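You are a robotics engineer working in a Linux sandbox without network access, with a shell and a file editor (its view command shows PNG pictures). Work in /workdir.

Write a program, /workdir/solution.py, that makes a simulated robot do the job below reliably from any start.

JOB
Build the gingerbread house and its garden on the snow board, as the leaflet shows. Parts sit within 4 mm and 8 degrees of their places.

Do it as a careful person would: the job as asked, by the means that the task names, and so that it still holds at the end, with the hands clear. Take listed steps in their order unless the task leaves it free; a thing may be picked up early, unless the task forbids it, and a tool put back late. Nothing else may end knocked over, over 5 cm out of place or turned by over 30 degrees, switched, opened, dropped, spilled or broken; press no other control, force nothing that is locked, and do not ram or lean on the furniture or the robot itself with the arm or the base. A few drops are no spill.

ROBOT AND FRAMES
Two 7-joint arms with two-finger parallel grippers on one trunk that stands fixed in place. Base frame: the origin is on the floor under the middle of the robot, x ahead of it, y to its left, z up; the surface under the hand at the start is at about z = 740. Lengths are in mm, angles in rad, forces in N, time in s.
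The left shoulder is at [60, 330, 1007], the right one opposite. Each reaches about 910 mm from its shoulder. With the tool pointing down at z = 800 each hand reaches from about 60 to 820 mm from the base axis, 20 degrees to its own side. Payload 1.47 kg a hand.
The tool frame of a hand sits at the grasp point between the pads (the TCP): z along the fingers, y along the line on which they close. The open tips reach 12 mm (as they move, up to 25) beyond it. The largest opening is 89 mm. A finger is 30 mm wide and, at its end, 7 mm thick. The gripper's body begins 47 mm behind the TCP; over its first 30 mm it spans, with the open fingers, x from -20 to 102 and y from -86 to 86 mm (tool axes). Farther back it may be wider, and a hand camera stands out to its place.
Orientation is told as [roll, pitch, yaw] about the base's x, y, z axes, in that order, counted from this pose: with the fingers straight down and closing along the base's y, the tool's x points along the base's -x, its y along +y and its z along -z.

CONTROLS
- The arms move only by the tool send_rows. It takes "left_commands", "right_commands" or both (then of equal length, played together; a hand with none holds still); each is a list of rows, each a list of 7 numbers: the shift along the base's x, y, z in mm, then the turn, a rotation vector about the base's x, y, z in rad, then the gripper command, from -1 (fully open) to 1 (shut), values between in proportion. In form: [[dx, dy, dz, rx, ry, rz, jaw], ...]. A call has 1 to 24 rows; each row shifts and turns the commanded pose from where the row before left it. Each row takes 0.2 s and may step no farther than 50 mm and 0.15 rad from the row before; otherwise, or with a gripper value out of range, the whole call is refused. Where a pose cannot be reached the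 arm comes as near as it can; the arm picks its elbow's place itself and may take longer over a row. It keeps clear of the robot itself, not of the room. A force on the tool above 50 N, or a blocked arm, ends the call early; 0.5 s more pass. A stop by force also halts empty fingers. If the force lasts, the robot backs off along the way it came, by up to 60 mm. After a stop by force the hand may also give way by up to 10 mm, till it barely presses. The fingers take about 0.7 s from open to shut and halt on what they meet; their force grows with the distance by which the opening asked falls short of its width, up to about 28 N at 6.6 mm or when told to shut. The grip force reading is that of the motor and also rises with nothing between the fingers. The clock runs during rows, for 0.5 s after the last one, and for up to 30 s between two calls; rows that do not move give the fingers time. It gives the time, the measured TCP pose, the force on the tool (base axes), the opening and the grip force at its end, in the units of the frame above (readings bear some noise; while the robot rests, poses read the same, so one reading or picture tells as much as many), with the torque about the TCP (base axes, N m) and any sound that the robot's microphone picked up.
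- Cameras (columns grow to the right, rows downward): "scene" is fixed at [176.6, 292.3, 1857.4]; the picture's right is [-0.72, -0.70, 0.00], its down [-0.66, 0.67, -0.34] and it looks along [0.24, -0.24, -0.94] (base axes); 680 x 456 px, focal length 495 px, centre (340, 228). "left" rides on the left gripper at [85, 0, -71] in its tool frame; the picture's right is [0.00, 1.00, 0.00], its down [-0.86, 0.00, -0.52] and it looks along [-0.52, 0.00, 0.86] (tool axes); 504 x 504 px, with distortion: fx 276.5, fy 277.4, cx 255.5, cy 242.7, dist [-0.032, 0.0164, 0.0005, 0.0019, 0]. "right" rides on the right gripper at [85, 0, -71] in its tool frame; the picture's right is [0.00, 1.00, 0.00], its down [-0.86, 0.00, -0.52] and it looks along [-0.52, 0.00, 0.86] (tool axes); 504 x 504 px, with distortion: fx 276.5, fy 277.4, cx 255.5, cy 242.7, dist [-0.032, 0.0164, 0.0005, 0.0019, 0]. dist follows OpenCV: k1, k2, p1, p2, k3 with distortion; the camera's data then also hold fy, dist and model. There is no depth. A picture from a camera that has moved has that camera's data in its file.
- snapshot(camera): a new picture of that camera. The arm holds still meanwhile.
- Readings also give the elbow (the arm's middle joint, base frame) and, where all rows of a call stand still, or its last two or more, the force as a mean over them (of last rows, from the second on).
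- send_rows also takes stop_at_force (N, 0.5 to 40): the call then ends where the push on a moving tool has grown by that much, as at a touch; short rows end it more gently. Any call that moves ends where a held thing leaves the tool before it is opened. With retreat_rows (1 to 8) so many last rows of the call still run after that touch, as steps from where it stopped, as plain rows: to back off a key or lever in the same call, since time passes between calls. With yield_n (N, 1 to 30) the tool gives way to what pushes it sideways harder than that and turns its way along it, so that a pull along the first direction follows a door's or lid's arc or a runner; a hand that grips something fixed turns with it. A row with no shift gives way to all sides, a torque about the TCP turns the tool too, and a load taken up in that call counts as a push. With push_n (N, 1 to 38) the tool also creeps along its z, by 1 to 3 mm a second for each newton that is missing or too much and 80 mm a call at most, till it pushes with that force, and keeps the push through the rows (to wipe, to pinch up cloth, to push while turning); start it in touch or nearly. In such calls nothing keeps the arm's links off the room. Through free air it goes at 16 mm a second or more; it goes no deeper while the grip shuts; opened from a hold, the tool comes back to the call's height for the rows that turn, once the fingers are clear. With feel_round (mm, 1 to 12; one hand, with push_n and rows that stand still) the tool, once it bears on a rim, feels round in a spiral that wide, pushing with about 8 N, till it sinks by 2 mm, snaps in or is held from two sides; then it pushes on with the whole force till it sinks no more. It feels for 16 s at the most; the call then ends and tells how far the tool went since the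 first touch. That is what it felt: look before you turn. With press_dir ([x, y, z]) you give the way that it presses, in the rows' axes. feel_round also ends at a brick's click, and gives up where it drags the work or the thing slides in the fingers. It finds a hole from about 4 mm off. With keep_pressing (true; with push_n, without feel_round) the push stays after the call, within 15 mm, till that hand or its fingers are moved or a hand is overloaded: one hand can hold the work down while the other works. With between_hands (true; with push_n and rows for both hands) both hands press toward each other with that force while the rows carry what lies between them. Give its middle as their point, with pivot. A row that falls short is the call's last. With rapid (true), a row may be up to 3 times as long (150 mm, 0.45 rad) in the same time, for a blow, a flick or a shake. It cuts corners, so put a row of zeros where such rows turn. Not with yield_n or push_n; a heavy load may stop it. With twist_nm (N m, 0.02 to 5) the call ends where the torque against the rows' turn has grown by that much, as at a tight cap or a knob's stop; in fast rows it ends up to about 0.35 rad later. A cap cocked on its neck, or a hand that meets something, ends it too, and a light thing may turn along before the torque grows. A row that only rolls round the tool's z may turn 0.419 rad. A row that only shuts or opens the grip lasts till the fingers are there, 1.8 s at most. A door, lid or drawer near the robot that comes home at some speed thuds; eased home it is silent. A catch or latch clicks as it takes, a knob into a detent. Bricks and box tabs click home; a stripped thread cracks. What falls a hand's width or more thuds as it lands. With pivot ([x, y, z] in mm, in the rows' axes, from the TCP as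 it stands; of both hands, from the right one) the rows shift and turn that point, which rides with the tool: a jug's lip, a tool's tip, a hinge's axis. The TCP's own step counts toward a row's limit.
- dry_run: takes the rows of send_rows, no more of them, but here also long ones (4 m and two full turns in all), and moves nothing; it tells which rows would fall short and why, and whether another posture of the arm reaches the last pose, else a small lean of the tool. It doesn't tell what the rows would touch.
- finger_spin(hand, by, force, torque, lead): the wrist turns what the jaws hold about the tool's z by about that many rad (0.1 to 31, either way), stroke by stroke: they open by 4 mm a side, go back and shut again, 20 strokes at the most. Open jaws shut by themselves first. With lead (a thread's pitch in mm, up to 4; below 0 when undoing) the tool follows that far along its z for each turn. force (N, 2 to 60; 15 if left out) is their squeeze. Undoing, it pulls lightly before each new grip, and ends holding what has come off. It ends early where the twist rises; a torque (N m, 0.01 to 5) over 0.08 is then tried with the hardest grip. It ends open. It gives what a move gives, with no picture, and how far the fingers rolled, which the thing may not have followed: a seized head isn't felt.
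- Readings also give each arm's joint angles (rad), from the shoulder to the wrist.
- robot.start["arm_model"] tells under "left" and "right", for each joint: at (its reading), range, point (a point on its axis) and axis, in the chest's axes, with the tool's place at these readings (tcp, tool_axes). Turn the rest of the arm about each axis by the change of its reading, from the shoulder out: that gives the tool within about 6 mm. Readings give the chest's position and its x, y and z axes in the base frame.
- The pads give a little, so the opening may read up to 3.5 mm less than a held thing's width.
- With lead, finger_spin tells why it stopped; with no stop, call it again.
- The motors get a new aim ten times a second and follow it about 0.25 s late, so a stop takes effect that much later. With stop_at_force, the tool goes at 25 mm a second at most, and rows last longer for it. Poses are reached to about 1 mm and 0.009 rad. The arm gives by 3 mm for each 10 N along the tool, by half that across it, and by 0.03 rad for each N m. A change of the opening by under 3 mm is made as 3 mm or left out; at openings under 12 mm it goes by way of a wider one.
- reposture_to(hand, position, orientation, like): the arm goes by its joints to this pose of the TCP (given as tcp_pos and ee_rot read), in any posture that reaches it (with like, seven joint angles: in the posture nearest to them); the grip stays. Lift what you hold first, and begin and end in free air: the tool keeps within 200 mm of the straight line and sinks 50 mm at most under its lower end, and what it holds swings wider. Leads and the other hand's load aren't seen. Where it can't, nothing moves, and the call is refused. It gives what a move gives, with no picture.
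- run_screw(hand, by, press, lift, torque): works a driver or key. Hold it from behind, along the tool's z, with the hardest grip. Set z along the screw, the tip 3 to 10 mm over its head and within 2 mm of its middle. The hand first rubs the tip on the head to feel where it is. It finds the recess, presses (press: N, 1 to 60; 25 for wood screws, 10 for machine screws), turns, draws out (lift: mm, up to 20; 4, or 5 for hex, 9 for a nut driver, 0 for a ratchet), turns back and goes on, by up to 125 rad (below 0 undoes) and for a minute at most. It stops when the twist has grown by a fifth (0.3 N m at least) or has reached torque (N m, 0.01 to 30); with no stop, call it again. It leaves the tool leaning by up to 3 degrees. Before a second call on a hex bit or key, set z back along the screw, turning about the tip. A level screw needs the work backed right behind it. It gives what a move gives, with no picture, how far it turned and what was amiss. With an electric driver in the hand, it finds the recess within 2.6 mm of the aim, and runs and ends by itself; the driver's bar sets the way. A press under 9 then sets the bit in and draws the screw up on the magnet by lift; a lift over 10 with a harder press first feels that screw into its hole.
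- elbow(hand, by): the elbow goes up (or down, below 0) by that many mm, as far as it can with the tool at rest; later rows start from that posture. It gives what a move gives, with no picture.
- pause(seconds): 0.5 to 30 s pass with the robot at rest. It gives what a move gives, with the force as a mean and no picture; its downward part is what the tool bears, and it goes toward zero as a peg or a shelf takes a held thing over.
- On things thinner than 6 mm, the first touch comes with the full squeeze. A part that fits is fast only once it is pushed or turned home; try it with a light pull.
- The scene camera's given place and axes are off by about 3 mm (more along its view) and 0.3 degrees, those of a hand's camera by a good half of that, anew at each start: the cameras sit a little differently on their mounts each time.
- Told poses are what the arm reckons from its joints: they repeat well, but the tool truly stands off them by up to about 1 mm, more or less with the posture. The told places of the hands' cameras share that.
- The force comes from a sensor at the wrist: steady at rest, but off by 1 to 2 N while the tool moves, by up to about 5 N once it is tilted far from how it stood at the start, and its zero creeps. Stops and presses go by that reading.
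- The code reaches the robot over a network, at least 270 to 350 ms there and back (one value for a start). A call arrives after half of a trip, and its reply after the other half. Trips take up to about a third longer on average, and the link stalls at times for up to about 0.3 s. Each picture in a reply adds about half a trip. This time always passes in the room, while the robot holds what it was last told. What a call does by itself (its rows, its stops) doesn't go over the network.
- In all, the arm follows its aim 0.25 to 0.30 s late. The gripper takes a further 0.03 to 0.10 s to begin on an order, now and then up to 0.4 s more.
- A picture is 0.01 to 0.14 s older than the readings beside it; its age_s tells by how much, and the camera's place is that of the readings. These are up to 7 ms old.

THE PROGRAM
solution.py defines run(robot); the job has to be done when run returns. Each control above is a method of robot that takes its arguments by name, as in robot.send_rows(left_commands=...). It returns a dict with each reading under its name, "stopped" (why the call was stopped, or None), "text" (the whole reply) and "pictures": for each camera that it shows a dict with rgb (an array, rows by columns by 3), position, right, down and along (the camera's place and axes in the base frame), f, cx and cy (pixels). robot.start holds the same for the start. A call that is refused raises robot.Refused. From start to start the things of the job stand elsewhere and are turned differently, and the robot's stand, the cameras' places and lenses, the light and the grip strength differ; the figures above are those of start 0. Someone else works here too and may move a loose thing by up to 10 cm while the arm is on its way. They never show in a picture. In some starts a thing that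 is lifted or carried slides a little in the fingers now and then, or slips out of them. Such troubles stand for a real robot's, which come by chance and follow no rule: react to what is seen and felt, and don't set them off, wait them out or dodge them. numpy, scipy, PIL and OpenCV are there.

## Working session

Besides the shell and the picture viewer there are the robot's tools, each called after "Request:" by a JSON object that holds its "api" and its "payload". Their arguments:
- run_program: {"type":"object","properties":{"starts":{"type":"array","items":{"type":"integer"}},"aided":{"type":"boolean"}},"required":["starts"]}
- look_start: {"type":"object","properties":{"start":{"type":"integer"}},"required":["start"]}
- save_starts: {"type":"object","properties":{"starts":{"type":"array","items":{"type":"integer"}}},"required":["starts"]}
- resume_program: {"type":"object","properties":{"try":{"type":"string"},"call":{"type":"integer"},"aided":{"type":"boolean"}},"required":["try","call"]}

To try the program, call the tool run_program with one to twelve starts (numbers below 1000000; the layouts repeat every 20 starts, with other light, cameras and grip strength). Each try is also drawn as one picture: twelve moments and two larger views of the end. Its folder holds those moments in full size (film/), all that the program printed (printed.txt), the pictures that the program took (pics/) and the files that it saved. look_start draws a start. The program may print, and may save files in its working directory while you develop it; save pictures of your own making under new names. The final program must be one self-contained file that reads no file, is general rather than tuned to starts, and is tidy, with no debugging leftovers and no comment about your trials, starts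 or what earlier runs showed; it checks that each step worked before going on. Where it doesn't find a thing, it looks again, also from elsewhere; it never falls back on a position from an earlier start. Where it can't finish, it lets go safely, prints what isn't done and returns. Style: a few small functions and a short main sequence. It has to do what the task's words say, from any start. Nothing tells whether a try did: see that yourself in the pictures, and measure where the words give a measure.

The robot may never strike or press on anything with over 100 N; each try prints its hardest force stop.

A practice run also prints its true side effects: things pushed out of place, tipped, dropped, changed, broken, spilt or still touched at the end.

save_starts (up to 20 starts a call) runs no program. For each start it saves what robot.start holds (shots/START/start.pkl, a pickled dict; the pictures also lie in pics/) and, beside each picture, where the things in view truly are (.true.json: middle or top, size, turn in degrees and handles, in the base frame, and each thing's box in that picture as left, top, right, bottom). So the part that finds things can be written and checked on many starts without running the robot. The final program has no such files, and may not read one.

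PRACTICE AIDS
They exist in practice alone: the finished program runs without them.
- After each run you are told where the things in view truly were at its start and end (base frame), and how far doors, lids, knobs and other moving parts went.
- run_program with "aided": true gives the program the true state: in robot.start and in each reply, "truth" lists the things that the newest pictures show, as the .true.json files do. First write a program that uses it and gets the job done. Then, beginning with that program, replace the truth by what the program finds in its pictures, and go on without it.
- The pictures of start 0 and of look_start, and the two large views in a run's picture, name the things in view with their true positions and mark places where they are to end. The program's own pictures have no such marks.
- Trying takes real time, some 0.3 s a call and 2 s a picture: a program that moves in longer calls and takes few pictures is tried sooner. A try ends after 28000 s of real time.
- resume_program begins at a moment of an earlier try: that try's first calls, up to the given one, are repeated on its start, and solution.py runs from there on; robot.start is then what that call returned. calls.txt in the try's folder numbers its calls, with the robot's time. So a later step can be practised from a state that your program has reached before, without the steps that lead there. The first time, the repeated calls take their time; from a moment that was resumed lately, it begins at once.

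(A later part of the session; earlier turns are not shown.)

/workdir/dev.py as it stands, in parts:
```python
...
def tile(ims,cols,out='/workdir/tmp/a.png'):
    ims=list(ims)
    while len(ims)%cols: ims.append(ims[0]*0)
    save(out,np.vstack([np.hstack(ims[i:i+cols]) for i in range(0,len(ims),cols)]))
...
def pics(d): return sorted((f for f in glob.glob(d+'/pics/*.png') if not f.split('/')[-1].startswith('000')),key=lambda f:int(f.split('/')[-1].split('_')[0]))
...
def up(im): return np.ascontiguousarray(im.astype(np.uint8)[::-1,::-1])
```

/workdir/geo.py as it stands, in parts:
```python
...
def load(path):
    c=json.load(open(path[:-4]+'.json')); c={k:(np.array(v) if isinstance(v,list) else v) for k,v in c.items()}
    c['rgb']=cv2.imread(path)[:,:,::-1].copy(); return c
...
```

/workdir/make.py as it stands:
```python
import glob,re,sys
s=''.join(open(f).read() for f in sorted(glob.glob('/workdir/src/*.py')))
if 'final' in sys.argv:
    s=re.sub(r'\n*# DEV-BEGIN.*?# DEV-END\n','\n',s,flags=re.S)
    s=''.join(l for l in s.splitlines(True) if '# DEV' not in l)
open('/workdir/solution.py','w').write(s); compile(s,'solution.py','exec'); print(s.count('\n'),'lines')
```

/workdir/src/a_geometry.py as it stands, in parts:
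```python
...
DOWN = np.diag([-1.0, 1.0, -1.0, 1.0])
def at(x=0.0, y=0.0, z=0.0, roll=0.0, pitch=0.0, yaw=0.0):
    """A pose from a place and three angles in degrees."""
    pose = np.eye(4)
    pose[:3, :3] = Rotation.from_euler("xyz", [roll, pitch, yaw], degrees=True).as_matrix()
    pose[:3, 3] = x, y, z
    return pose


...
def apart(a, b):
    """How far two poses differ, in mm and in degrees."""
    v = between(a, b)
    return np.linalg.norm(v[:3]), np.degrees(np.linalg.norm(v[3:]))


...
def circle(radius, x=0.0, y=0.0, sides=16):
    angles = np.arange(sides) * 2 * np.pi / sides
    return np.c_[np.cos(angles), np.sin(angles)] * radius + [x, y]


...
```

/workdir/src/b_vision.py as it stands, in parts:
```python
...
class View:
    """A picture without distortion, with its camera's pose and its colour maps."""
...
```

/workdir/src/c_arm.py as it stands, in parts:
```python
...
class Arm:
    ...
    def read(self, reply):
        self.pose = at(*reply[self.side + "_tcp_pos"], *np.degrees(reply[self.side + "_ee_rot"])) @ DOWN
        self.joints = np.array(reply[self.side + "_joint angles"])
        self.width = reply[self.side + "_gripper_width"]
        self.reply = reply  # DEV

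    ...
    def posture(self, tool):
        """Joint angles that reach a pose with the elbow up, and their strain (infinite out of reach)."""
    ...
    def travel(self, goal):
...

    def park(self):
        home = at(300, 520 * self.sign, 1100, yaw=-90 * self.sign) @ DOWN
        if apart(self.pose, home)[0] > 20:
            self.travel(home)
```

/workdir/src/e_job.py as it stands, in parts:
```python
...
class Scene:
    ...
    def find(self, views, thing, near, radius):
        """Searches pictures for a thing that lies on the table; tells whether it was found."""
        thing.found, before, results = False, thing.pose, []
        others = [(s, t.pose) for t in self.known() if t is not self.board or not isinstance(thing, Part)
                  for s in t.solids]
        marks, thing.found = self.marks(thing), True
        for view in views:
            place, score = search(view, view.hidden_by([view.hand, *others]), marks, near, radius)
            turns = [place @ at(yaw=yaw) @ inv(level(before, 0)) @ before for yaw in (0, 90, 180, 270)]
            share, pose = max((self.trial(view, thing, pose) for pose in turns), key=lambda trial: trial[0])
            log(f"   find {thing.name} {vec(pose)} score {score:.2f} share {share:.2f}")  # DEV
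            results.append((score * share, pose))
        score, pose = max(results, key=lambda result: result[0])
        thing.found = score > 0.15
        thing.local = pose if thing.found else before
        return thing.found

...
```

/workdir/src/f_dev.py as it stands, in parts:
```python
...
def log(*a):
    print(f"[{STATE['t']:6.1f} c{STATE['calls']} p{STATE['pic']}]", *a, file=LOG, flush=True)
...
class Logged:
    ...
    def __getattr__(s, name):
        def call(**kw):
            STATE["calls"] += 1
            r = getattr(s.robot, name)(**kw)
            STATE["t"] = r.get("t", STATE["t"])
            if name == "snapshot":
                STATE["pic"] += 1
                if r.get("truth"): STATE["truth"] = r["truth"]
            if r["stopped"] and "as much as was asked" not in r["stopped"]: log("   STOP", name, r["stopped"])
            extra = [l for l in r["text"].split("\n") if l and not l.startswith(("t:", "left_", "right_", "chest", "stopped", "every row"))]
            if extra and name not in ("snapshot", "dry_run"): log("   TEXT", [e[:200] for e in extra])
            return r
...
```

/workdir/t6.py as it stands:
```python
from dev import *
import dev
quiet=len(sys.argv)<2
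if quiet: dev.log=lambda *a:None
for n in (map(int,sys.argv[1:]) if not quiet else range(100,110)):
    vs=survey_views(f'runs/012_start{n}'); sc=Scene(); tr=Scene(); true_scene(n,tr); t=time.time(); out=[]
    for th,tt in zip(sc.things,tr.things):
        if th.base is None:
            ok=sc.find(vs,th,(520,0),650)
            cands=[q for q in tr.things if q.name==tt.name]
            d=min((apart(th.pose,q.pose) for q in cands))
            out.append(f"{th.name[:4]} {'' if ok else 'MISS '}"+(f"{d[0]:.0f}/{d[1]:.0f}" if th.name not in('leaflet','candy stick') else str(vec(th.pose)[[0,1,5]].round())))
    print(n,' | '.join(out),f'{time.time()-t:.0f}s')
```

```bash
cd /workdir && python3 - <<'E'
p='src/e_job.py'; s=open(p).read()
s=s.replace("results.append((score * share, pose))","results.append((score ** 3 * share, pose))").replace("thing.found = score > 0.15","thing.found = score > 0.1")
open(p,'w').write(s)
p='src/c_arm.py'; s=open(p).read()
a=s.index('    def park(')
s=s[:a]+'''    def park(self):
        homes = [at(300, 520 * self.sign, 1100, yaw=yaw * self.sign) @ DOWN for yaw in range(70, 370, 30)]
        if apart(self.pose, homes[0])[0] > 20:
            self.travel(min(homes, key=lambda home: abs(self.posture(home)[0][6] - self.joints[6])))
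'''
open(p,'w').write(s)
p='src/f_dev.py'; s=open(p).read()
s=s.replace('''"chest", "stopped", "every row"))]''','''"chest", "stopped", "every row", "left joints allow", "right joints allow"))]''')
open(p,'w').write(s)
E
python3 make.py
```

```text
878 lines
```

Request:
{"api": "run_program", "payload": {"starts": [105], "aided": true}}

```text
start 105: the program ran to its end; ended at 926 s after 596 calls; force stops 0; side effects: none; picture: runs/013_start105/film.png
truly, at the start (base frame, mm): snow board middle [483.0, 38.0, 750.0], turned -90.0 degrees; gable wall middle [620.0, 319.0, 814.0], turned -76.0 degrees; gable wall middle [657.0, 328.0, 814.0], turned -76.0 degrees; chocolate door panel middle [523.0, -221.0, 777.0], turned -66.0 degrees; lower tree piece middle [530.0, -333.0, 774.0], turned -66.0 degrees; lower tree piece middle [566.0, -316.0, 774.0], turned -66.0 degrees; biscuit fence middle [559.0, -204.0, 769.0], turned -66.0 degrees; biscuit fence middle [596.0, -187.0, 769.0], turned -66.0 degrees; side wall middle [546.0, 300.0, 777.0], turned -76.0 degrees; roof panel middle [334.0, 447.0, 751.0], turned -80.0 degrees; upper tree piece middle [603.0, -300.0, 781.0], turned -66.0 degrees; side wall middle [583.0, 309.0, 777.0], turned -76.0 degrees; roof panel middle [356.0, -323.0, 751.0], turned -10.0 degrees; upper tree piece middle [639.0, -283.0, 781.0], turned -66.0 degrees; red lollipop middle [337.0, -69.0, 748.0], turned -14.0 degrees; yellow lollipop middle [323.0, 197.0, 748.0], turned -41.0 degrees
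truly, at the end (base frame, mm): snow board middle [483.0, 39.0, 750.0], turned -90.0 degrees; gable wall middle [554.0, 39.0, 815.0], turned -90.0 degrees; gable wall middle [464.0, 38.0, 815.0], turned -90.0 degrees; chocolate door panel middle [450.0, 39.0, 778.0], turned 90.0 degrees; lower tree piece middle [467.0, 156.0, 794.0], turned 90.0 degrees; lower tree piece middle [463.0, -75.0, 775.0], turned -90.0 degrees; biscuit fence middle [403.0, 123.0, 770.0], turned 90.0 degrees; biscuit fence middle [404.0, -46.0, 770.0], turned 90.0 degrees; side wall middle [509.0, -4.0, 790.0], turned 0.0 degrees; roof panel middle [504.0, 201.0, 755.0], turned -179.0 degrees; upper tree piece middle [467.0, 156.0, 814.0], turned -1.0 degrees; side wall middle [508.0, 82.0, 790.0], turned 0.0 degrees; roof panel middle [509.0, -5.0, 856.0], turned 0.0 degrees; upper tree piece middle [462.0, -75.0, 795.0], turned 0.0 degrees; red lollipop middle [403.0, 63.0, 776.0], turned 124.0 degrees; yellow lollipop middle [407.0, 13.0, 776.0], turned 152.0 degrees
per tree is not built in: it does not go in
The yellow lollipop is not built in: it does not go in
```

View /workdir/runs/013_start105/film.png

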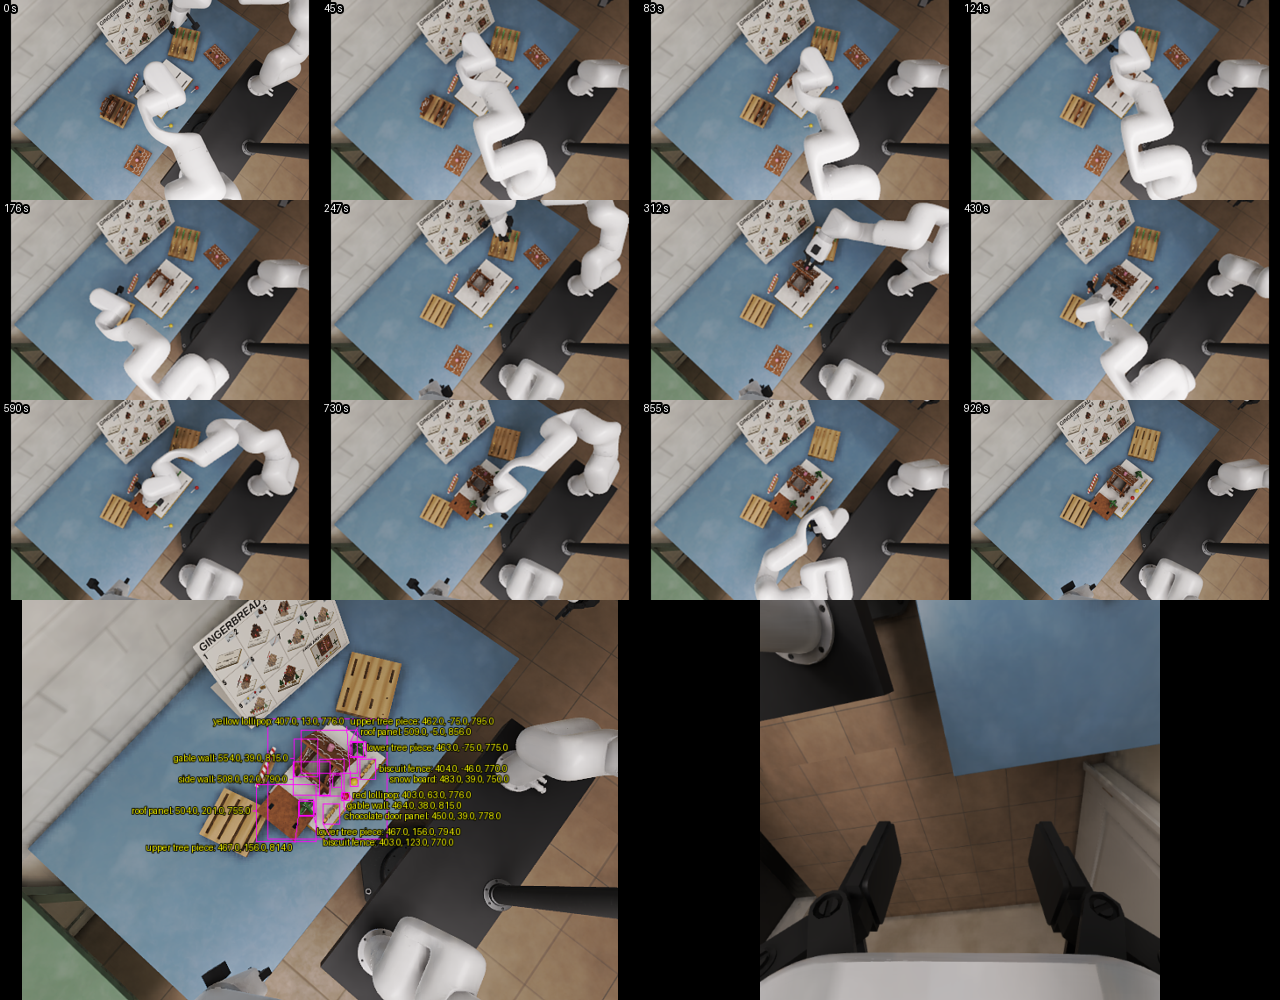

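```bash
cd /workdir; grep -v "^ *$" runs/013_start105/printed.txt; cat > lg.sh <<'E'
#!/bin/bash
sed 's/  */ /g; s/\[ /[/g; s/ \]/]/g; s/-0\. /0 /g; s/ 0\. / 0 /g' $1/log.txt | cut -c1-${2:-170}
E
chmod +x lg.sh; ./lg.sh runs/013_start105 | grep -v " find " | head -120
```

```text
The roof panel is not built in: it does not go in
The candy stick is not built in: no grip reaches both its place and its goal
The lower tree is not built in: it does not go in
The upper tree is not built in: it does not go in
The yellow lollipop is not built in: it does not go in
[17.1 c12 p2] == back gable
[17.1 c12 p2] plan back gable: left cost 0.09 grip [0. 0 128.98 0 0. 180.] goal [0. 68. -13. 0 0. 0.]
[30.8 c16 p3] fit wall rack d [-3.39 -0.11 0 0. 0.09 -0.32] share 0.81 n 775
[30.8 c16 p3] fit back gable d [0. -0.21 0.06 -0.12 -0.04 0.02] share 0.78 n 290
[39.0 c21 p3] gripped width 6.5 force 24.5 F [-0.6, 0.2, 0.0]
[44.8 c25 p4] fit snow board d [-2.17 0.4 0.08 0.14 -0.13 -0.07] share 0.87 n 842
[44.8 c25 p4] fit back gable d [-2.28 0.08 0.24 0.09 0.87 -0.38] share 0.94 n 171
[48.7 c28 p5] fit snow board d [0.28 0.13 -0.39 -0.17 -0.01 0.02] share 0.85 n 752
[48.7 c28 p5] fit back gable d [1.64 -0.5 0.14 -0.27 -0.94 0.58] share 0.93 n 162
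[52.1 c30 p5] aside 0 at [-0.08 0.2 12.6 -0.06 -0.08 -0.1] F [0.2, 0.2, -0.3]
[53.2 c32 p6] fit snow board d [-0.2 -0.18 0.19 -0.06 -0.01 0.05] share 0.84 n 739
[53.2 c32 p6] fit back gable d [1.11 -0.61 0.02 -0.2 -0.49 -0.13] share 0.88 n 170
[58.7 c35 p6] aside 0 at [-0.06 0.2 2.31 -0.07 0.13 0.23] F [-0.1, -0.3, -0.6]
[62.5 c39 p7] fit snow board d [0.04 0.08 0.03 0.17 0.01 -0.07] share 0.98 n 716
[62.5 c39 p7] fit back gable d [0.87 -0.34 0.76 -0.61 1.49 -0.36] share 0.82 n 285
[62.5 c39 p7] == front gable
[62.5 c39 p7] plan front gable: left cost 0.09 grip [0. 0 128.98 0 0. 180.] goal [0. -22. -13. 0 0. 0.]
[69.1 c43 p8] fit wall rack d [-0.42 -0.7 -1.32 -0.25 0.06 0.03] share 0.80 n 652
[69.1 c43 p8] fit front gable d [-0.08 -0.23 0.05 -0.24 -0.05 0.02] share 0.85 n 322
[77.3 c48 p8] gripped width 6.5 force 24.2 F [0.3, -0.1, 0.1]
[83.1 c52 p9] fit snow board d [-0.08 -0.2 -0.54 -0.12 0.01 -0.02] share 0.77 n 626
[83.1 c52 p9] fit front gable d [-1.72 0.15 -0.04 0.22 0.66 -0.7] share 0.92 n 172
[86.9 c55 p10] fit snow board d [0.19 0.02 0.2 0.07 0.07 0.] share 0.75 n 584
[86.9 c55 p10] fit front gable d [0.7 -0.5 0.12 -0.24 -0.4 0.51] share 0.92 n 168
[90.6 c57 p10] aside 0 at [-0.44 -1. 11.14 -0.42 -0.01 -0.07] F [-0.1, -0.3, 0.5]
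[91.7 c59 p11] fit snow board d [-0.01 -0.03 0.1 -0.03 0.03 0.01] share 0.77 n 593
[91.7 c59 p11] fit front gable d [1.58 -0.14 0.12 0.02 -0.74 -0.16] share 0.83 n 167
[97.1 c62 p11] aside 0 at [-0.1 0.11 -0.37 -0.03 -0.03 -0.24] F [0.3, -0.2, -0.2]
[100.9 c66 p12] fit snow board d [-0.32 0.1 -0.33 0.11 0 -0.04] share 1.00 n 471
[100.9 c66 p12] fit front gable d [1.03 0.05 1.14 -0.36 0.12 -0.16] share 0.91 n 277
[100.9 c66 p12] == right wall
[100.9 c66 p12] plan right wall: left cost 0.38 grip [0. 0 62.98 0 0. 180.] goal [43. 23. 0 0. 0 90.]
[107.3 c70 p13] fit wall rack d [-0.08 0.6 1.31 0.08 0.15 0.29] share 0.71 n 407
[107.3 c70 p13] fit right wall d [-0.05 -0.27 0.02 -0.14 0.01 -0.] share 0.57 n 226
[115.4 c75 p13] gripped width 6.5 force 25.3 F [0.0, -0.1, 0.1]
[123.7 c79 p14] fit snow board d [-0.18 -1.31 0.07 -0.45 -0.18 0.09] share 0.99 n 594
[123.7 c79 p14] fit right wall d [0.17 0.03 -0.06 -0.05 -0.56 0.62] share 0.80 n 28
[128.2 c82 p15] fit snow board d [0.04 -0.02 0.03 0.01 -0.03 0.02] share 0.92 n 512
[128.2 c82 p15] fit right wall d [0.32 0 0.04 -0.11 -0.35 0.59] share 0.53 n 17
[134.7 c85 p15] aside 0 at [1.31 -0.26 41.39 -0.05 -0.14 0.19] F [-0.4, -0.1, -0.2]
[136.6 c87 p16] fit snow board d [-0.15 -0.02 -0.04 -0.02 0.01 -0.01] share 0.96 n 518
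[136.6 c87 p16] fit right wall d [0.25 -0.02 0.18 -0.04 -0.18 -0.26] share 0.63 n 30
[143.2 c90 p16] aside 0 at [0.47 -0.36 40.53 0.3 -0.06 0.39] F [-0.3, -0.1, -0.4]
[145.0 c92 p17] fit snow board d [0.03 -0.06 0.06 0.03 -0.02 0.01] share 0.95 n 508
[145.0 c92 p17] fit right wall d [-0.3 0 0.49 -0.01 0.19 -0.12] share 0.50 n 24
[151.6 c95 p17] aside 0.7 at [1.2 0.36 43.02 -0.34 -0.34 0.22] F [-0.3, -0.7, 0.0]
[153.5 c97 p18] fit snow board d [0.07 0.08 -0.01 -0.01 -0.01 0.02] share 0.94 n 519
[153.5 c97 p18] fit right wall d [0.29 0 0.13 -0.01 -0.29 -0.21] share 0.60 n 26
[162.7 c100 p18] aside -0.7 at [0.69 -0.27 2.17 -0.21 -0.02 0.05] F [0.3, -0.3, -0.4]
[167.3 c104 p19] fit snow board d [0.08 0.04 0.09 0.05 -0.02 0.] share 0.92 n 471
[167.3 c104 p19] fit right wall d [0.27 0.03 -0.14 0.08 0.81 -0.58] share 0.67 n 99
[167.3 c104 p19] == left wall
[167.3 c104 p19] plan left wall: left cost 0.34 grip [0. 0 62.98 0 0. 180.] goal [-43. 23. 0 0. 0 90.]
[176.1 c108 p20] fit wall rack d [0.14 -0.23 -0.21 -0.1 0.01 -0.14] share 0.65 n 354
[176.1 c108 p20] fit left wall d [0.16 -0.07 0.01 -0.08 0.06 0.06] share 0.64 n 207
[183.8 c113 p20] gripped width 6.5 force 25.6 F [0.3, 0.1, 0.0]
[191.3 c117 p21] fit snow board d [-0.05 -0.29 -0.15 -0.07 0.18 -0.08] share 0.98 n 608
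[191.3 c117 p21] fit left wall d [0.21 0.14 0.08 0.02 -0.26 1.3] share 0.68 n 40
[195.0 c120 p22] fit snow board d [0.1 0.02 0.12 -0.07 -0.01 0.02] share 0.95 n 488
[195.0 c120 p22] fit left wall d [0.46 -0.01 0.18 0.03 -0.49 -0.3] share 0.59 n 34
[201.5 c123 p22] aside 0 at [0.8 -0.67 42.06 -0.26 -0.06 -0.21] F [0.4, 0.0, 0.4]
[203.3 c125 p23] fit snow board d [0.12 0.1 0.02 0.02 0 -0.] share 0.99 n 488
[203.3 c125 p23] fit left wall d [0.22 0 0 -0.04 -0.35 0.08] share 0.50 n 40
[210.0 c128 p23] aside 0 at [-0.1 -0.64 41.04 -0.29 0.19 -0.12] F [-0.3, -0.1, 0.4]
[211.9 c130 p24] fit snow board d [0.05 -0.09 0.07 0.02 -0.01 0.01] share 0.98 n 487
[211.9 c130 p24] fit left wall d [-0.12 0.01 0.39 0 0.02 -0.13] share 0.62 n 32
[218.4 c133 p24] aside 0.7 at [0.74 -0.23 42.07 -0.11 -0.17 0.08] F [0.0, -0.1, -0.6]
[220.3 c135 p25] fit snow board d [0.03 0.08 -0.3 -0.01 -0.01 0.01] share 0.99 n 483
[220.3 c135 p25] fit left wall d [0.41 -0.01 0.13 -0.02 -0.39 -0.22] share 0.48 n 44
[229.3 c138 p25] aside -0.7 at [-0.28 -0.12 2.42 -0.12 0.06 0.31] F [0.3, 0.3, 0.1]
[233.1 c142 p26] fit snow board d [0.01 -0.13 0.31 -0.03 0 -0.] share 0.98 n 458
[233.1 c142 p26] fit left wall d [0.37 0.72 0.72 -0.05 0.37 -0.44] share 0.74 n 100
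[233.1 c142 p26] == door
[233.1 c142 p26] plan door: right cost 1.25 grip [0 17.5 46.65 0 -25. -90.] goal [0. -35. -13. 0 0. 180.]
[249.0 c149 p27] fit garden rack d [0.51 -1.67 -0.81 0.05 -0.02 0.44] share 0.55 n 408
[249.0 c149 p27] fit door d [0.03 0.02 -0.19 -0.07 0.01 -0.] share 0.95 n 74
[257.8 c154 p27] gripped width 31.5 force 8.1 F [0.0, 0.2, 0.0]
[268.3 c159 p28] fit snow board d [0. 1.1 -0.55 0.09 0.09 0.5] share 0.99 n 557
[268.3 c159 p28] fit door d [-0.01 0.57 -1.23 0.5 0.05 0.06] share 0.39 n 54
[272.1 c162 p29] fit snow board d [0.54 -0.03 -0.1 -0.01 0.03 0.02] share 0.94 n 429
[272.1 c162 p29] fit door d [-0.04 0.3 -0.43 0.26 0 -0.08] share 0.16 n 56
[277.4 c165 p29] aside 0 at [0.18 -0.39 1.83 -0.07 -0.01 -0.26] F [0.0, 0.2, 0.2]
[281.3 c169 p30] fit snow board d [-0.39 0.01 0.01 -0.02 -0.02 -0.04] share 0.99 n 543
[281.3 c169 p30] fit door d [0. 0 0. 0 0 -0.] share 0.00 n 0
[281.3 c169 p30] == roof panel
[281.3 c169 p30] plan roof panel: right cost 0.61 grip [0. 0 33.8 0 0. 90.] goal [34.79 23. 86.71 45. 0 90.]
[295.2 c174 p31] fit roof panel d [0.53 -1.06 0.33 -0.05 -0.03 0.23] share 0.65 n 316
[304.4 c179 p31] gripped width 17.2 force 7.8 F [-0.3, 0.5, 0.5]
[311.5 c183 p32] fit snow board d [1.34 0.54 -0.41 0.01 -0.04 -0.26] share 0.93 n 215
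[311.5 c183 p32] fit roof panel d [0.36 0.98 -0.68 0.64 -0.7 -0.54] share 0.50 n 203
[315.2 c186 p33] fit snow board d [0.71 0.48 1.28 0.18 -0.21 0.16] share 0.83 n 160
[315.2 c186 p33] fit roof panel d [0.08 -0.33 0.37 0.24 -0.13 -0.06] share 0.46 n 167
[318.5 c188 p33] aside 0 at [0.71 0.37 12.51 0.01 0.1 0.19] F [0.2, 0.5, -0.9]
[319.6 c190 p34] fit snow board d [0.1 -0.02 0.15 0.05 -0.06 0.08] share 0.84 n 164
[319.6 c190 p34] fit roof panel d [-0.3 0.9 -2.57 0.66 0.49 0.42] share 0.69 n 170
[323.1 c192 p34] aside 0 at [-0.26 0.24 8.66 0.04 -0.03 -0.13] F [0.2, -0.1, 0.0]
[324.4 c194 p35] fit snow board d [-0.17 -0.13 -0.17 0.02 0.02 -0.05] share 0.89 n 167
[324.4 c194 p35] fit roof panel d [-0.03 0.04 -0.67 0.26 -0.16 0.01] share 0.72 n 174
[328.3 c196 p35] aside 0.7 at [0.44 0.89 7.98 0.17 -0.03 -0.1] F [0.0, -0.5, 0.3]
[329.6 c198 p36] fit snow board d [-0.14 -0.06 0.01 0 -0.01 0.] share 0.82 n 166
[329.6 c198 p36] fit roof panel d [0.09 0.18 0.08 0.39 -0.21 -0.17] share 0.69 n 172
[333.4 c200 p36] aside -0.7 at [0.7 -1.06 8.36 -0.23 -0.13 0.16] F [0.3, 0.3, -0.6]
[334.7 c202 p37] fit snow board d [0.22 0.02 0.11 -0.02 0.02 0.06] share 0.83 n 167
[334.7 c202 p37] fit roof panel d [-0.22 0.86 -0.02 1.84 0.36 -0.76] share 0.70 n 172
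[338.5 c204 p37] aside 1.3 at [-0.31 1.09 8.03 -0.17 -0.15 0.14] F [-0.1, -0.2, 0.2]
[339.8 c206 p38] fit snow board d [-0.28 -0.03 0.01 0.02 0.01 0.02] share 0.85 n 163
[339.8 c206 p38] fit roof panel d [-0.14 0.2 -0.56 0.23 0.1 0.09] share 0.72 n 173
[344.5 c209 p38] aside -1.3 at [0.24 -1.91 8. 0.32 -0.15 -0.28] F [0.3, -0.1, -0.4]
[345.8 c211 p39] fit snow board d [0.21 0.21 0.16 0 0.03 -0.12] share 0.92 n 165
[345.8 c211 p39] fit roof panel d [-0.28 0.25 -0.27 2.86 0.59 -0.08] share 0.75 n 173
[349.6 c213 p39] aside 0 at [-0.73 0.51 7.57 0.08 -0.05 0.18] F [-0.1, -0.3, 0.0]
[351.0 c215 p40] fit snow board d [-0.01 -0.38 0.02 0 0.02 0.03] share 0.87 n 176
[351.0 c215 p40] fit roof panel d [0.09 -0.18 0.11 0.03 -0.25 0.16] share 0.74 n 173
[356.0 c218 p40] aside 2 at [0.22 1.61 3.73 0.07 0.15 -0.11] F [0.0, 0.2, -0.8]
[359.8 c222 p41] fit snow board d [-0.03 -0.02 -0.09 0.01 -0.05 0.] share 0.87 n 152
[359.8 c222 p41] fit roof panel d [-0.24 0.57 0.79 0.09 0.02 -0.] share 0.92 n 176
[359.8 c222 p41] == roof panel
[359.8 c222 p41] plan roof panel: left cost 0.59 grip [0. 0 33.8 0 0. 0.] goal [-34.79 23. 86.71 45. 0 -90.]
[370.7 c228 p42] fit roof panel d [-0.34 -2.28 0.09 0.01 -0.05 -0.06] share 0.78 n 310
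[379.0 c233 p42] gripped width 17.2 force 9.4 F [-0.2, 0.3, 0.3]
```

```bash
cd /workdir && ./lg.sh runs/013_start105 | grep -v " find " | tail -n +121 | grep -v "fit snow" | grep -v "^.\{10,22\} \[('" | cut -c1-130
cat > rv.py <<'E'
# python3 rv.py RUN pic,pic,... [cols] [size] [crop u0,v0,u1,v1 in the turned picture]
from dev import *
d=sys.argv[1]; sel=[int(x) for x in sys.argv[2].split(',')]; cols=int(sys.argv[3]) if len(sys.argv)>3 else 3; size=int(sys.argv[4]) if len(sys.argv)>4 else 600
crop=[int(x) for x in sys.argv[5].split(',')] if len(sys.argv)>5 else [0,0,504,504]
R=pickle.load(open(d+'/records.pkl','rb')); ims=[]
for k in sel:
    v=View(load(pics(d)[k-1])); s=size/(crop[2]-crop[0])
    im=cv2.resize(up(v.rgb)[crop[1]:crop[3],crop[0]:crop[2]],None,fx=s,fy=s,interpolation=cv2.INTER_CUBIC)
    if not os.environ.get('RAW'):
      for j,r in enumerate([r for r in R if r['pic']==k]):
        for u,w,ok in r['dots']:
            cv2.circle(im,(int(((503-u-crop[0]+.5)*s-.5)*16),int(((503-w-crop[1]+.5)*s-.5)*16)),16,((0,255,0),(0,255,255))[j%2] if ok else (255,0,0),-1,shift=4)
    cv2.putText(im,str(k),(5,20),0,.7,(255,0,0),2); ims.append(im)
tile(ims,cols)
E
python3 rv.py runs/013_start105 4,5,6,14,15,16,28,29,30 3 560
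```

```text
[387.7 c238 p43] fit roof panel d [2.66 0.01 -0.16 0.03 -0.68 -0.1] share 0.28 n 134
[391.2 c241 p44] fit roof panel d [2.31 -0.01 0.52 -0.01 -0.45 0.14] share 0.20 n 136
[394.2 c243 p44] aside 0 at [0.09 -0.07 13.33 -0.53 -0.05 -0.04] F [-1.8, 0.1, -0.9]
[395.3 c245 p45] fit roof panel d [2.38 0.01 0.48 0.04 -0.41 0.] share 0.20 n 135
[398.4 c247 p45] aside 0 at [0.09 0.2 13.39 0.25 -0.06 -0.02] F [-2.0, -0.1, -0.7]
[399.6 c249 p46] fit roof panel d [2.19 0.01 0.45 0.04 -0.48 0.12] share 0.20 n 141
[402.7 c251 p46] aside 0.7 at [-0.34 0.74 12.81 0.13 -0.08 -0.05] F [-2.2, -0.1, -0.7]
[403.8 c253 p47] fit roof panel d [2.36 0.01 0.4 0.04 -0.6 0.13] share 0.20 n 135
[406.9 c255 p47] aside -0.7 at [0.07 -1.27 12.99 0.11 -0.03 -0.1] F [-2.3, -0.3, -0.5]
[408.0 c257 p48] fit roof panel d [2.39 0 0.45 0.02 -0.81 0.16] share 0.18 n 140
[411.1 c259 p48] aside 1.3 at [-0.63 1.27 12.69 0.14 -0.08 0.03] F [-2.1, 0.0, -0.7]
[412.1 c261 p49] fit roof panel d [1.75 0 0.45 0.02 -0.42 0.1] share 0.18 n 131
[415.2 c263 p49] aside -1.3 at [-0.12 -1.04 12.92 0.17 -0.14 0.06] F [-2.1, 0.0, -0.1]
[416.3 c265 p50] fit roof panel d [2.35 -0.28 -1.25 -0.44 -1.95 0.23] share 0.42 n 133
[419.7 c267 p50] aside 0 at [-0.32 0.43 10.78 0.2 0.21 0.05] F [-2.0, 0.4, -0.7]
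[420.8 c269 p51] fit roof panel d [0.57 -0.62 -2.37 -1.01 -0.93 -0.22] share 0.50 n 135
[424.6 c271 p51] aside 2 at [0.1 1.98 8.05 0.13 0.17 -0.16] F [-2.9, 0.5, 0.0]
[425.8 c273 p52] fit roof panel d [0.13 -0.01 0.14 -0.02 -0.27 0.19] share 0.16 n 132
[429.6 c275 p52] aside -2 at [-0.45 -2.13 8.24 0.14 0.1 -0.07] F [-2.6, 0.4, -1.1]
[434.8 c279 p52] == candy stick
[434.8 c279 p52] == lower tree
[434.8 c279 p52] plan lower tree: right cost 0.34 grip [0. 0 57.98 0 0. 180.] goal [-113. -22. -13. 0 0. 180.]
[445.3 c285 p53] fit garden rack d [0.2 -1.08 0.13 -0.08 -0.05 0.06] share 0.58 n 516
[445.3 c285 p53] fit lower tree d [0.01 -0.06 0.01 -0.01 0 -0.07] share 0.62 n 115
[453.5 c290 p53] gripped width 6.0 force 24.5 F [0.3, -0.1, 0.0]
[466.0 c295 p54] fit lower tree d [-0.78 0.29 0.43 0.31 0.23 0.14] share 0.98 n 50
[469.9 c298 p55] fit lower tree d [-0.61 0.12 0.19 0.15 0.26 -0.01] share 0.80 n 49
[472.9 c300 p55] aside 0 at [0.15 -0.06 20.33 -0.12 -0.07 -0.14] F [-0.6, -0.4, 3.0]
[474.0 c302 p56] fit lower tree d [0.37 0.17 -0.17 0.17 -0.1 0.12] share 0.80 n 49
[477.0 c304 p56] aside 0 at [0.06 -0.33 20.21 -0.07 0.05 -0.07] F [0.2, 0.1, 3.5]
[478.0 c306 p57] fit lower tree d [-0.13 -0.01 -0.03 -0.05 0.09 0.13] share 0.80 n 56
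[481.0 c308 p57] aside 0.7 at [-0.28 -0.01 20.19 0.12 0.14 0.01] F [-0.1, 0.0, 3.5]
[482.1 c310 p58] fit lower tree d [-0.08 -0.07 -0.06 -0.07 0.07 -0.12] share 0.83 n 52
[485.1 c312 p58] aside -0.7 at [-0.29 -0.01 20.03 0.05 0.25 -0.11] F [0.0, -0.2, 3.7]
[486.2 c314 p59] fit lower tree d [0.03 -0.11 -0.07 -0.08 0.01 -0.19] share 0.77 n 53
[489.2 c316 p59] aside 1.3 at [-0.47 0.2 20.28 -0.42 0.03 0.22] F [-0.2, -0.4, 3.7]
[490.3 c318 p60] fit lower tree d [0.33 0.11 -0.19 0.08 -0.07 0.16] share 0.82 n 49
[493.3 c320 p60] aside -1.3 at [0.93 0.38 19.55 0.28 -0.21 0.06] F [-0.2, -0.1, 4.3]
[494.3 c322 p61] fit lower tree d [-0.32 -0.01 0.07 0 0.15 -0.04] share 0.77 n 56
[497.3 c324 p61] aside 0 at [0.54 0.02 20.15 -0.04 0 0.25] F [-0.7, 1.2, 3.8]
[498.4 c326 p62] fit lower tree d [0.06 0.14 -0.14 0.18 0.05 0.04] share 0.81 n 48
[501.3 c328 p62] aside 2 at [0.59 0.11 19.66 -0.28 -0.38 -0.24] F [-0.5, 0.1, 3.5]
[502.3 c330 p63] fit lower tree d [-0.54 -0.14 0.14 -0.12 0.24 -0.13] share 0.82 n 55
[505.2 c332 p63] aside -2 at [-0.05 0.22 19.55 0.26 0.41 -0.05] F [-0.4, -0.1, 3.8]
[511.0 c336 p63] == lower tree
[511.0 c336 p63] plan lower tree: right cost 0.16 grip [0. 0 57.98 0 0. 180.] goal [113. -22. -13. 0 0. 0.]
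[520.9 c341 p64] fit garden rack d [-1.1 -0.53 -0.48 0 -0.07 -0.11] share 0.53 n 405
[520.9 c341 p64] fit lower tree d [0.18 -0.08 -0.02 0.1 0.03 0.19] share 0.69 n 116
[529.1 c346 p64] gripped width 6.0 force 24.2 F [-0.6, -0.2, 0.3]
[536.0 c350 p65] fit lower tree d [-0.33 -0.25 -0.1 -0.22 0.23 -0.35] share 0.98 n 47
[539.9 c353 p66] fit lower tree d [0.2 -0.33 -0.16 -0.33 -0.04 -0.43] share 0.65 n 46
[545.4 c356 p66] aside 0 at [-0.49 0.28 0.05 -0.19 -0.09 -0.34] F [-0.9, -0.3, 1.5]
[549.2 c360 p67] fit lower tree d [-0.52 -0.01 0.17 -0.42 -0.94 1.13] share 0.81 n 119
[549.2 c360 p67] == upper tree
[549.2 c360 p67] plan upper tree: right cost 0.39 grip [0. 0 70.98 0 0. 180.] goal [-113. -22. 0 0. 0 90.]
[556.2 c364 p68] fit garden rack d [-1.65 0.25 -0.01 -0.12 -0.01 0.] share 0.56 n 386
[556.2 c364 p68] fit upper tree d [0.08 -0.06 0 -0.18 0.02 0.02] share 0.67 n 79
[564.1 c369 p68] gripped width 6.0 force 24.2 F [0.0, 0.0, 0.3]
[571.1 c373 p69] fit upper tree d [-0.62 -0.11 -0.12 -0.04 0.38 -0.29] share 0.85 n 68
[575.0 c376 p70] fit upper tree d [-0.07 0.24 0 0.24 0.05 0.08] share 0.50 n 72
[581.0 c379 p70] aside 0 at [0.74 0 19.41 -0.11 -0.01 0.05] F [0.2, 0.3, 0.0]
[582.6 c381 p71] fit upper tree d [-0.16 -0.02 -0.04 -0.02 0.07 -0.02] share 0.44 n 78
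[588.5 c384 p71] aside 0 at [-0.13 -0.26 18.88 0.16 0.07 -0.31] F [-0.1, 0.4, 1.2]
[590.2 c386 p72] fit upper tree d [-0.11 -0.47 0 -0.42 0.03 -0.36] share 0.42 n 74
[596.4 c389 p72] aside 0.7 at [0.59 1.2 19.07 0.25 -0.07 -0.04] F [-0.3, 0.1, 0.7]
[598.0 c391 p73] fit upper tree d [-0.06 -0.07 0 -0.07 -0.02 -0.15] share 0.52 n 73
[604.2 c394 p73] aside -0.7 at [-0.14 -0.93 18.47 -0.1 0.19 0.32] F [-0.2, -0.3, 1.5]
[605.9 c396 p74] fit upper tree d [-0.11 -0.18 -0.01 -0.14 0.03 -0.03] share 0.53 n 73
[612.0 c399 p74] aside 1.3 at [0.36 1.45 18.87 0.05 -0.18 0.3] F [0.0, 0.3, 0.8]
[613.6 c401 p75] fit upper tree d [-0.1 0.43 -0.01 0.37 0.04 0.39] share 0.45 n 80
[619.8 c404 p75] aside -1.3 at [0.1 -1.6 18.25 -0.22 -0.02 -0.35] F [0.2, 0.1, 0.6]
[622.2 c406 p76] fit upper tree d [-0.18 0.39 -0.06 0.38 0.11 -0.05] share 0.49 n 74
[628.5 c409 p76] aside 0 at [-0.16 0.32 18.29 0.1 0.08 0.11] F [0.1, 0.5, 0.7]
[630.1 c411 p77] fit upper tree d [-0.13 -0.79 0.01 -0.61 0.07 -0.42] share 0.50 n 78
[637.1 c414 p77] aside 2 at [0.41 2.29 18.1 -0.05 -0.07 -0.13] F [-0.1, -0.1, 0.4]
[638.8 c416 p78] fit upper tree d [-0.11 0.27 -0.04 0.19 0.04 0.27] share 0.42 n 73
[645.0 c419 p78] aside -2 at [-0.63 -1.56 18.15 0.19 -0.04 0.15] F [0.2, 0.2, 1.5]
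[650.6 c423 p78] == upper tree
[650.6 c423 p78] plan upper tree: right cost 0.42 grip [0. 0 70.98 0 0. 180.] goal [113. -22. 0 0. 0 90.]
[657.0 c427 p79] fit garden rack d [-0.13 -0.84 0.16 0 -0.05 -0.19] share 0.58 n 319
[657.0 c427 p79] fit upper tree d [0.03 -0.08 0 -0.08 0.01 -0.03] share 0.43 n 81
[665.1 c432 p79] gripped width 5.5 force 24.1 F [0.0, -0.1, 0.1]
[672.0 c436 p80] fit upper tree d [-0.35 -0.47 -0.1 -0.34 0.24 -0.42] share 0.83 n 52
[675.7 c439 p81] fit upper tree d [0.03 0.2 -0.04 0.18 -0.02 -0.03] share 0.50 n 18
[682.7 c442 p81] aside 0 at [0.12 0.44 3.75 0.13 -0.09 -0.12] F [0.3, -0.1, -0.2]
[686.5 c446 p82] fit upper tree d [-0.12 0.42 -0.19 0.16 -0.17 -0.11] share 0.84 n 44
[686.5 c446 p82] == fence
[686.5 c446 p82] plan fence: right cost 0.77 grip [0 5.23 41.09 0 -15. -90.] goal [-85. -82. -13. 0 0. 180.]
[692.9 c450 p83] fit garden rack d [2.79 1.47 0.18 0.13 -0.08 0.12] share 0.45 n 290
[692.9 c450 p83] fit fence d [0 0 0 0 0 0.] share 0.00 n 68
[701.2 c455 p83] gripped width 64.0 force 10.8 F [0.0, 0.1, 0.0]
[712.4 c460 p84] fit fence d [0.16 0.35 -0.13 0.09 -0.04 0.35] share 0.75 n 81
[716.1 c463 p85] fit fence d [-0.12 0.2 -0.59 -0.45 0.15 -0.26] share 0.93 n 82
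[719.5 c465 p85] aside 0 at [0.05 -0.41 13.15 0.22 0.05 -0.01] F [0.0, -0.3, 0.3]
[720.6 c467 p86] fit fence d [0.24 0.23 0.01 -0.17 -0.15 0.07] share 0.92 n 83
[725.9 c470 p86] aside 0 at [0.28 0.29 0.84 0 -0.03 0.1] F [-0.1, 0.0, 0.2]
[729.9 c474 p87] fit fence d [-0.14 0.46 1.79 0.23 0.04 -0.62] share 0.97 n 68
[729.9 c474 p87] == fence
[729.9 c474 p87] plan fence: right cost 0.81 grip [0 5.23 41.09 0 -15. -90.] goal [85. -82. -13. 0 0. 180.]
[741.0 c479 p88] fit garden rack d [0.17 -0.46 0.1 0.14 -0.06 -0.08] share 0.63 n 231
[741.0 c479 p88] fit fence d [0 0 0 0. 0 -0.] share 0.00 n 67
[749.2 c484 p88] gripped width 64.0 force 10.7 F [0.2, -0.3, -0.1]
[760.4 c489 p89] fit fence d [-0.29 1.22 -0.94 0.71 0.18 -0.04] share 0.74 n 81
[763.9 c492 p90] fit fence d [0.13 0.1 -0.17 -0.4 -0.06 0.22] share 0.84 n 81
[767.7 c494 p90] aside 0 at [0.46 0.03 10.06 0.1 -0.04 -0.02] F [0.0, -0.1, 0.2]
[769.0 c496 p91] fit fence d [0.29 0.36 -0.04 -0.32 -0.18 0.11] share 0.84 n 82
[772.7 c498 p91] aside 0 at [0.32 -0.24 9.7 0.04 0.09 -0.37] F [0.0, -0.3, 0.7]
[774.0 c500 p92] fit fence d [-0.02 -0.18 0.3 0.19 0.04 -0.05] share 0.86 n 83
[777.5 c502 p92] aside 0.7 at [0.21 0.2 12.65 -0.17 -0.1 -0.02] F [-0.7, -0.5, 1.5]
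[778.5 c504 p93] fit fence d [0.1 0.15 -0.07 0.43 -0.01 0.19] share 0.90 n 80
[784.0 c507 p93] aside -0.7 at [0.1 -0.66 0.28 0.06 -0.07 -0.16] F [-0.1, -0.6, 0.3]
[787.8 c511 p94] fit fence d [0.17 -0.01 1. 0.19 0.15 -0.18] share 0.93 n 70
[787.8 c511 p94] == red lollipop
[787.8 c511 p94] plan red lollipop: left cost 0.90 grip [-18.87 0 8.21 0 -39. 0.] goal [-27. -80. 31. 0 0. 135.]
[807.0 c518 p95] fit red lollipop d [-0.17 -1.72 -1.04 -0.58 0 0.12] share 0.86 n 118
[815.1 c523 p95] gripped width 21.5 force 6.8 F [0.2, 0.3, -0.4]
[827.2 c528 p96] fit red lollipop d [0.11 0 0.67 0.04 -0.03 -0.01] share 0.26 n 110
[830.7 c531 p97] fit red lollipop d [0.01 0.01 0.35 -0.06 -0.15 0.02] share 0.20 n 107
[836.0 c534 p97] aside 0 at [-0.35 -0.5 0.24 0.12 -0.03 0.07] F [0.3, -0.1, -0.6]
[840.0 c538 p98] fit red lollipop d [-0.39 -0.05 -0.24 0.09 0.01 -0.14] share 0.36 n 69
[840.0 c538 p98] == yellow lollipop
[840.0 c538 p98] plan yellow lollipop: left cost 1.26 grip [-20.09 0 4.46 0 50. 180.] goal [27. -80. 31. 0 0. 165.]
[850.7 c542 p99] fit yellow lollipop d [-0.42 -1.2 -2.25 0.4 -0.01 -0.09] share 0.64 n 84
[858.6 c547 p99] gripped width 21.5 force 6.2 F [0.0, 0.6, -0.1]
[870.9 c552 p100] fit yellow lollipop d [0.34 0.02 -0.14 -0.02 0.13 0.02] share 0.06 n 79
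[874.6 c555 p101] fit yellow lollipop d [0.43 0.02 0.14 -0.01 0.02 0.01] share 0.07 n 74
[878.2 c557 p101] aside 0 at [-0.72 -0.3 11.64 -0.03 -0.11 0.05] F [0.4, 0.4, -0.2]
[879.3 c559 p102] fit yellow lollipop d [0.48 -0.01 0.24 0.01 0.01 -0.01] share 0.05 n 79
[882.8 c561 p102] aside 0 at [-0.1 0.52 11.61 -0.03 -0.1 0.19] F [0.5, 0.5, -0.1]
[883.8 c563 p103] fit yellow lollipop d [0.34 0.04 0.12 -0.03 -0.02 0.02] share 0.15 n 75
[887.2 c565 p103] aside 0.7 at [-0.19 1.03 11.68 -0.13 -0.04 0.08] F [0.0, 0.4, -0.5]
[888.3 c567 p104] fit yellow lollipop d [0.19 0.03 0 -0.02 0.03 0.02] share 0.04 n 78
[891.8 c569 p104] aside -0.7 at [-0.22 -0.99 11.67 -0.07 -0.01 0.07] F [0.4, 0.2, -0.8]
[892.9 c571 p105] fit yellow lollipop d [-0.07 0 -0.03 0 -0.01 -0.01] share 0.09 n 76
[896.4 c573 p105] aside 1.3 at [-0.19 1.43 12.06 -0.05 -0.01 0.07] F [0.8, 0.4, -0.6]
[897.5 c575 p106] fit yellow lollipop d [-0.01 -0.01 0.25 0.01 -0.04 -0.01] share 0.05 n 75
[900.9 c577 p106] aside -1.3 at [1.24 -0.91 11.79 -0.16 0.02 0.03] F [0.4, 0.5, -0.4]
[902.0 c579 p107] fit yellow lollipop d [0.72 -0.02 0.17 0.01 0.06 -0.02] share 0.05 n 73
[905.6 c581 p107] aside 0 at [-0.29 -0.56 11.61 -0.07 0.03 0.18] F [0.2, -0.3, -0.3]
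[906.7 c583 p108] fit yellow lollipop d [0.42 -0.04 0.16 0.04 0.07 -0.03] share 0.07 n 80
[910.3 c585 p108] aside 2 at [0.04 2.24 11.42 -0.1 0.12 -0.12] F [0.8, 0.5, -0.9]
[911.4 c587 p109] fit yellow lollipop d [0.03 0.01 -0.04 -0.01 0.01 0.01] share 0.06 n 72
[915.0 c589 p109] aside -2 at [-0.93 -1.89 11.13 -0.1 0.06 -0.17] F [0.6, 0.2, -0.6]
```

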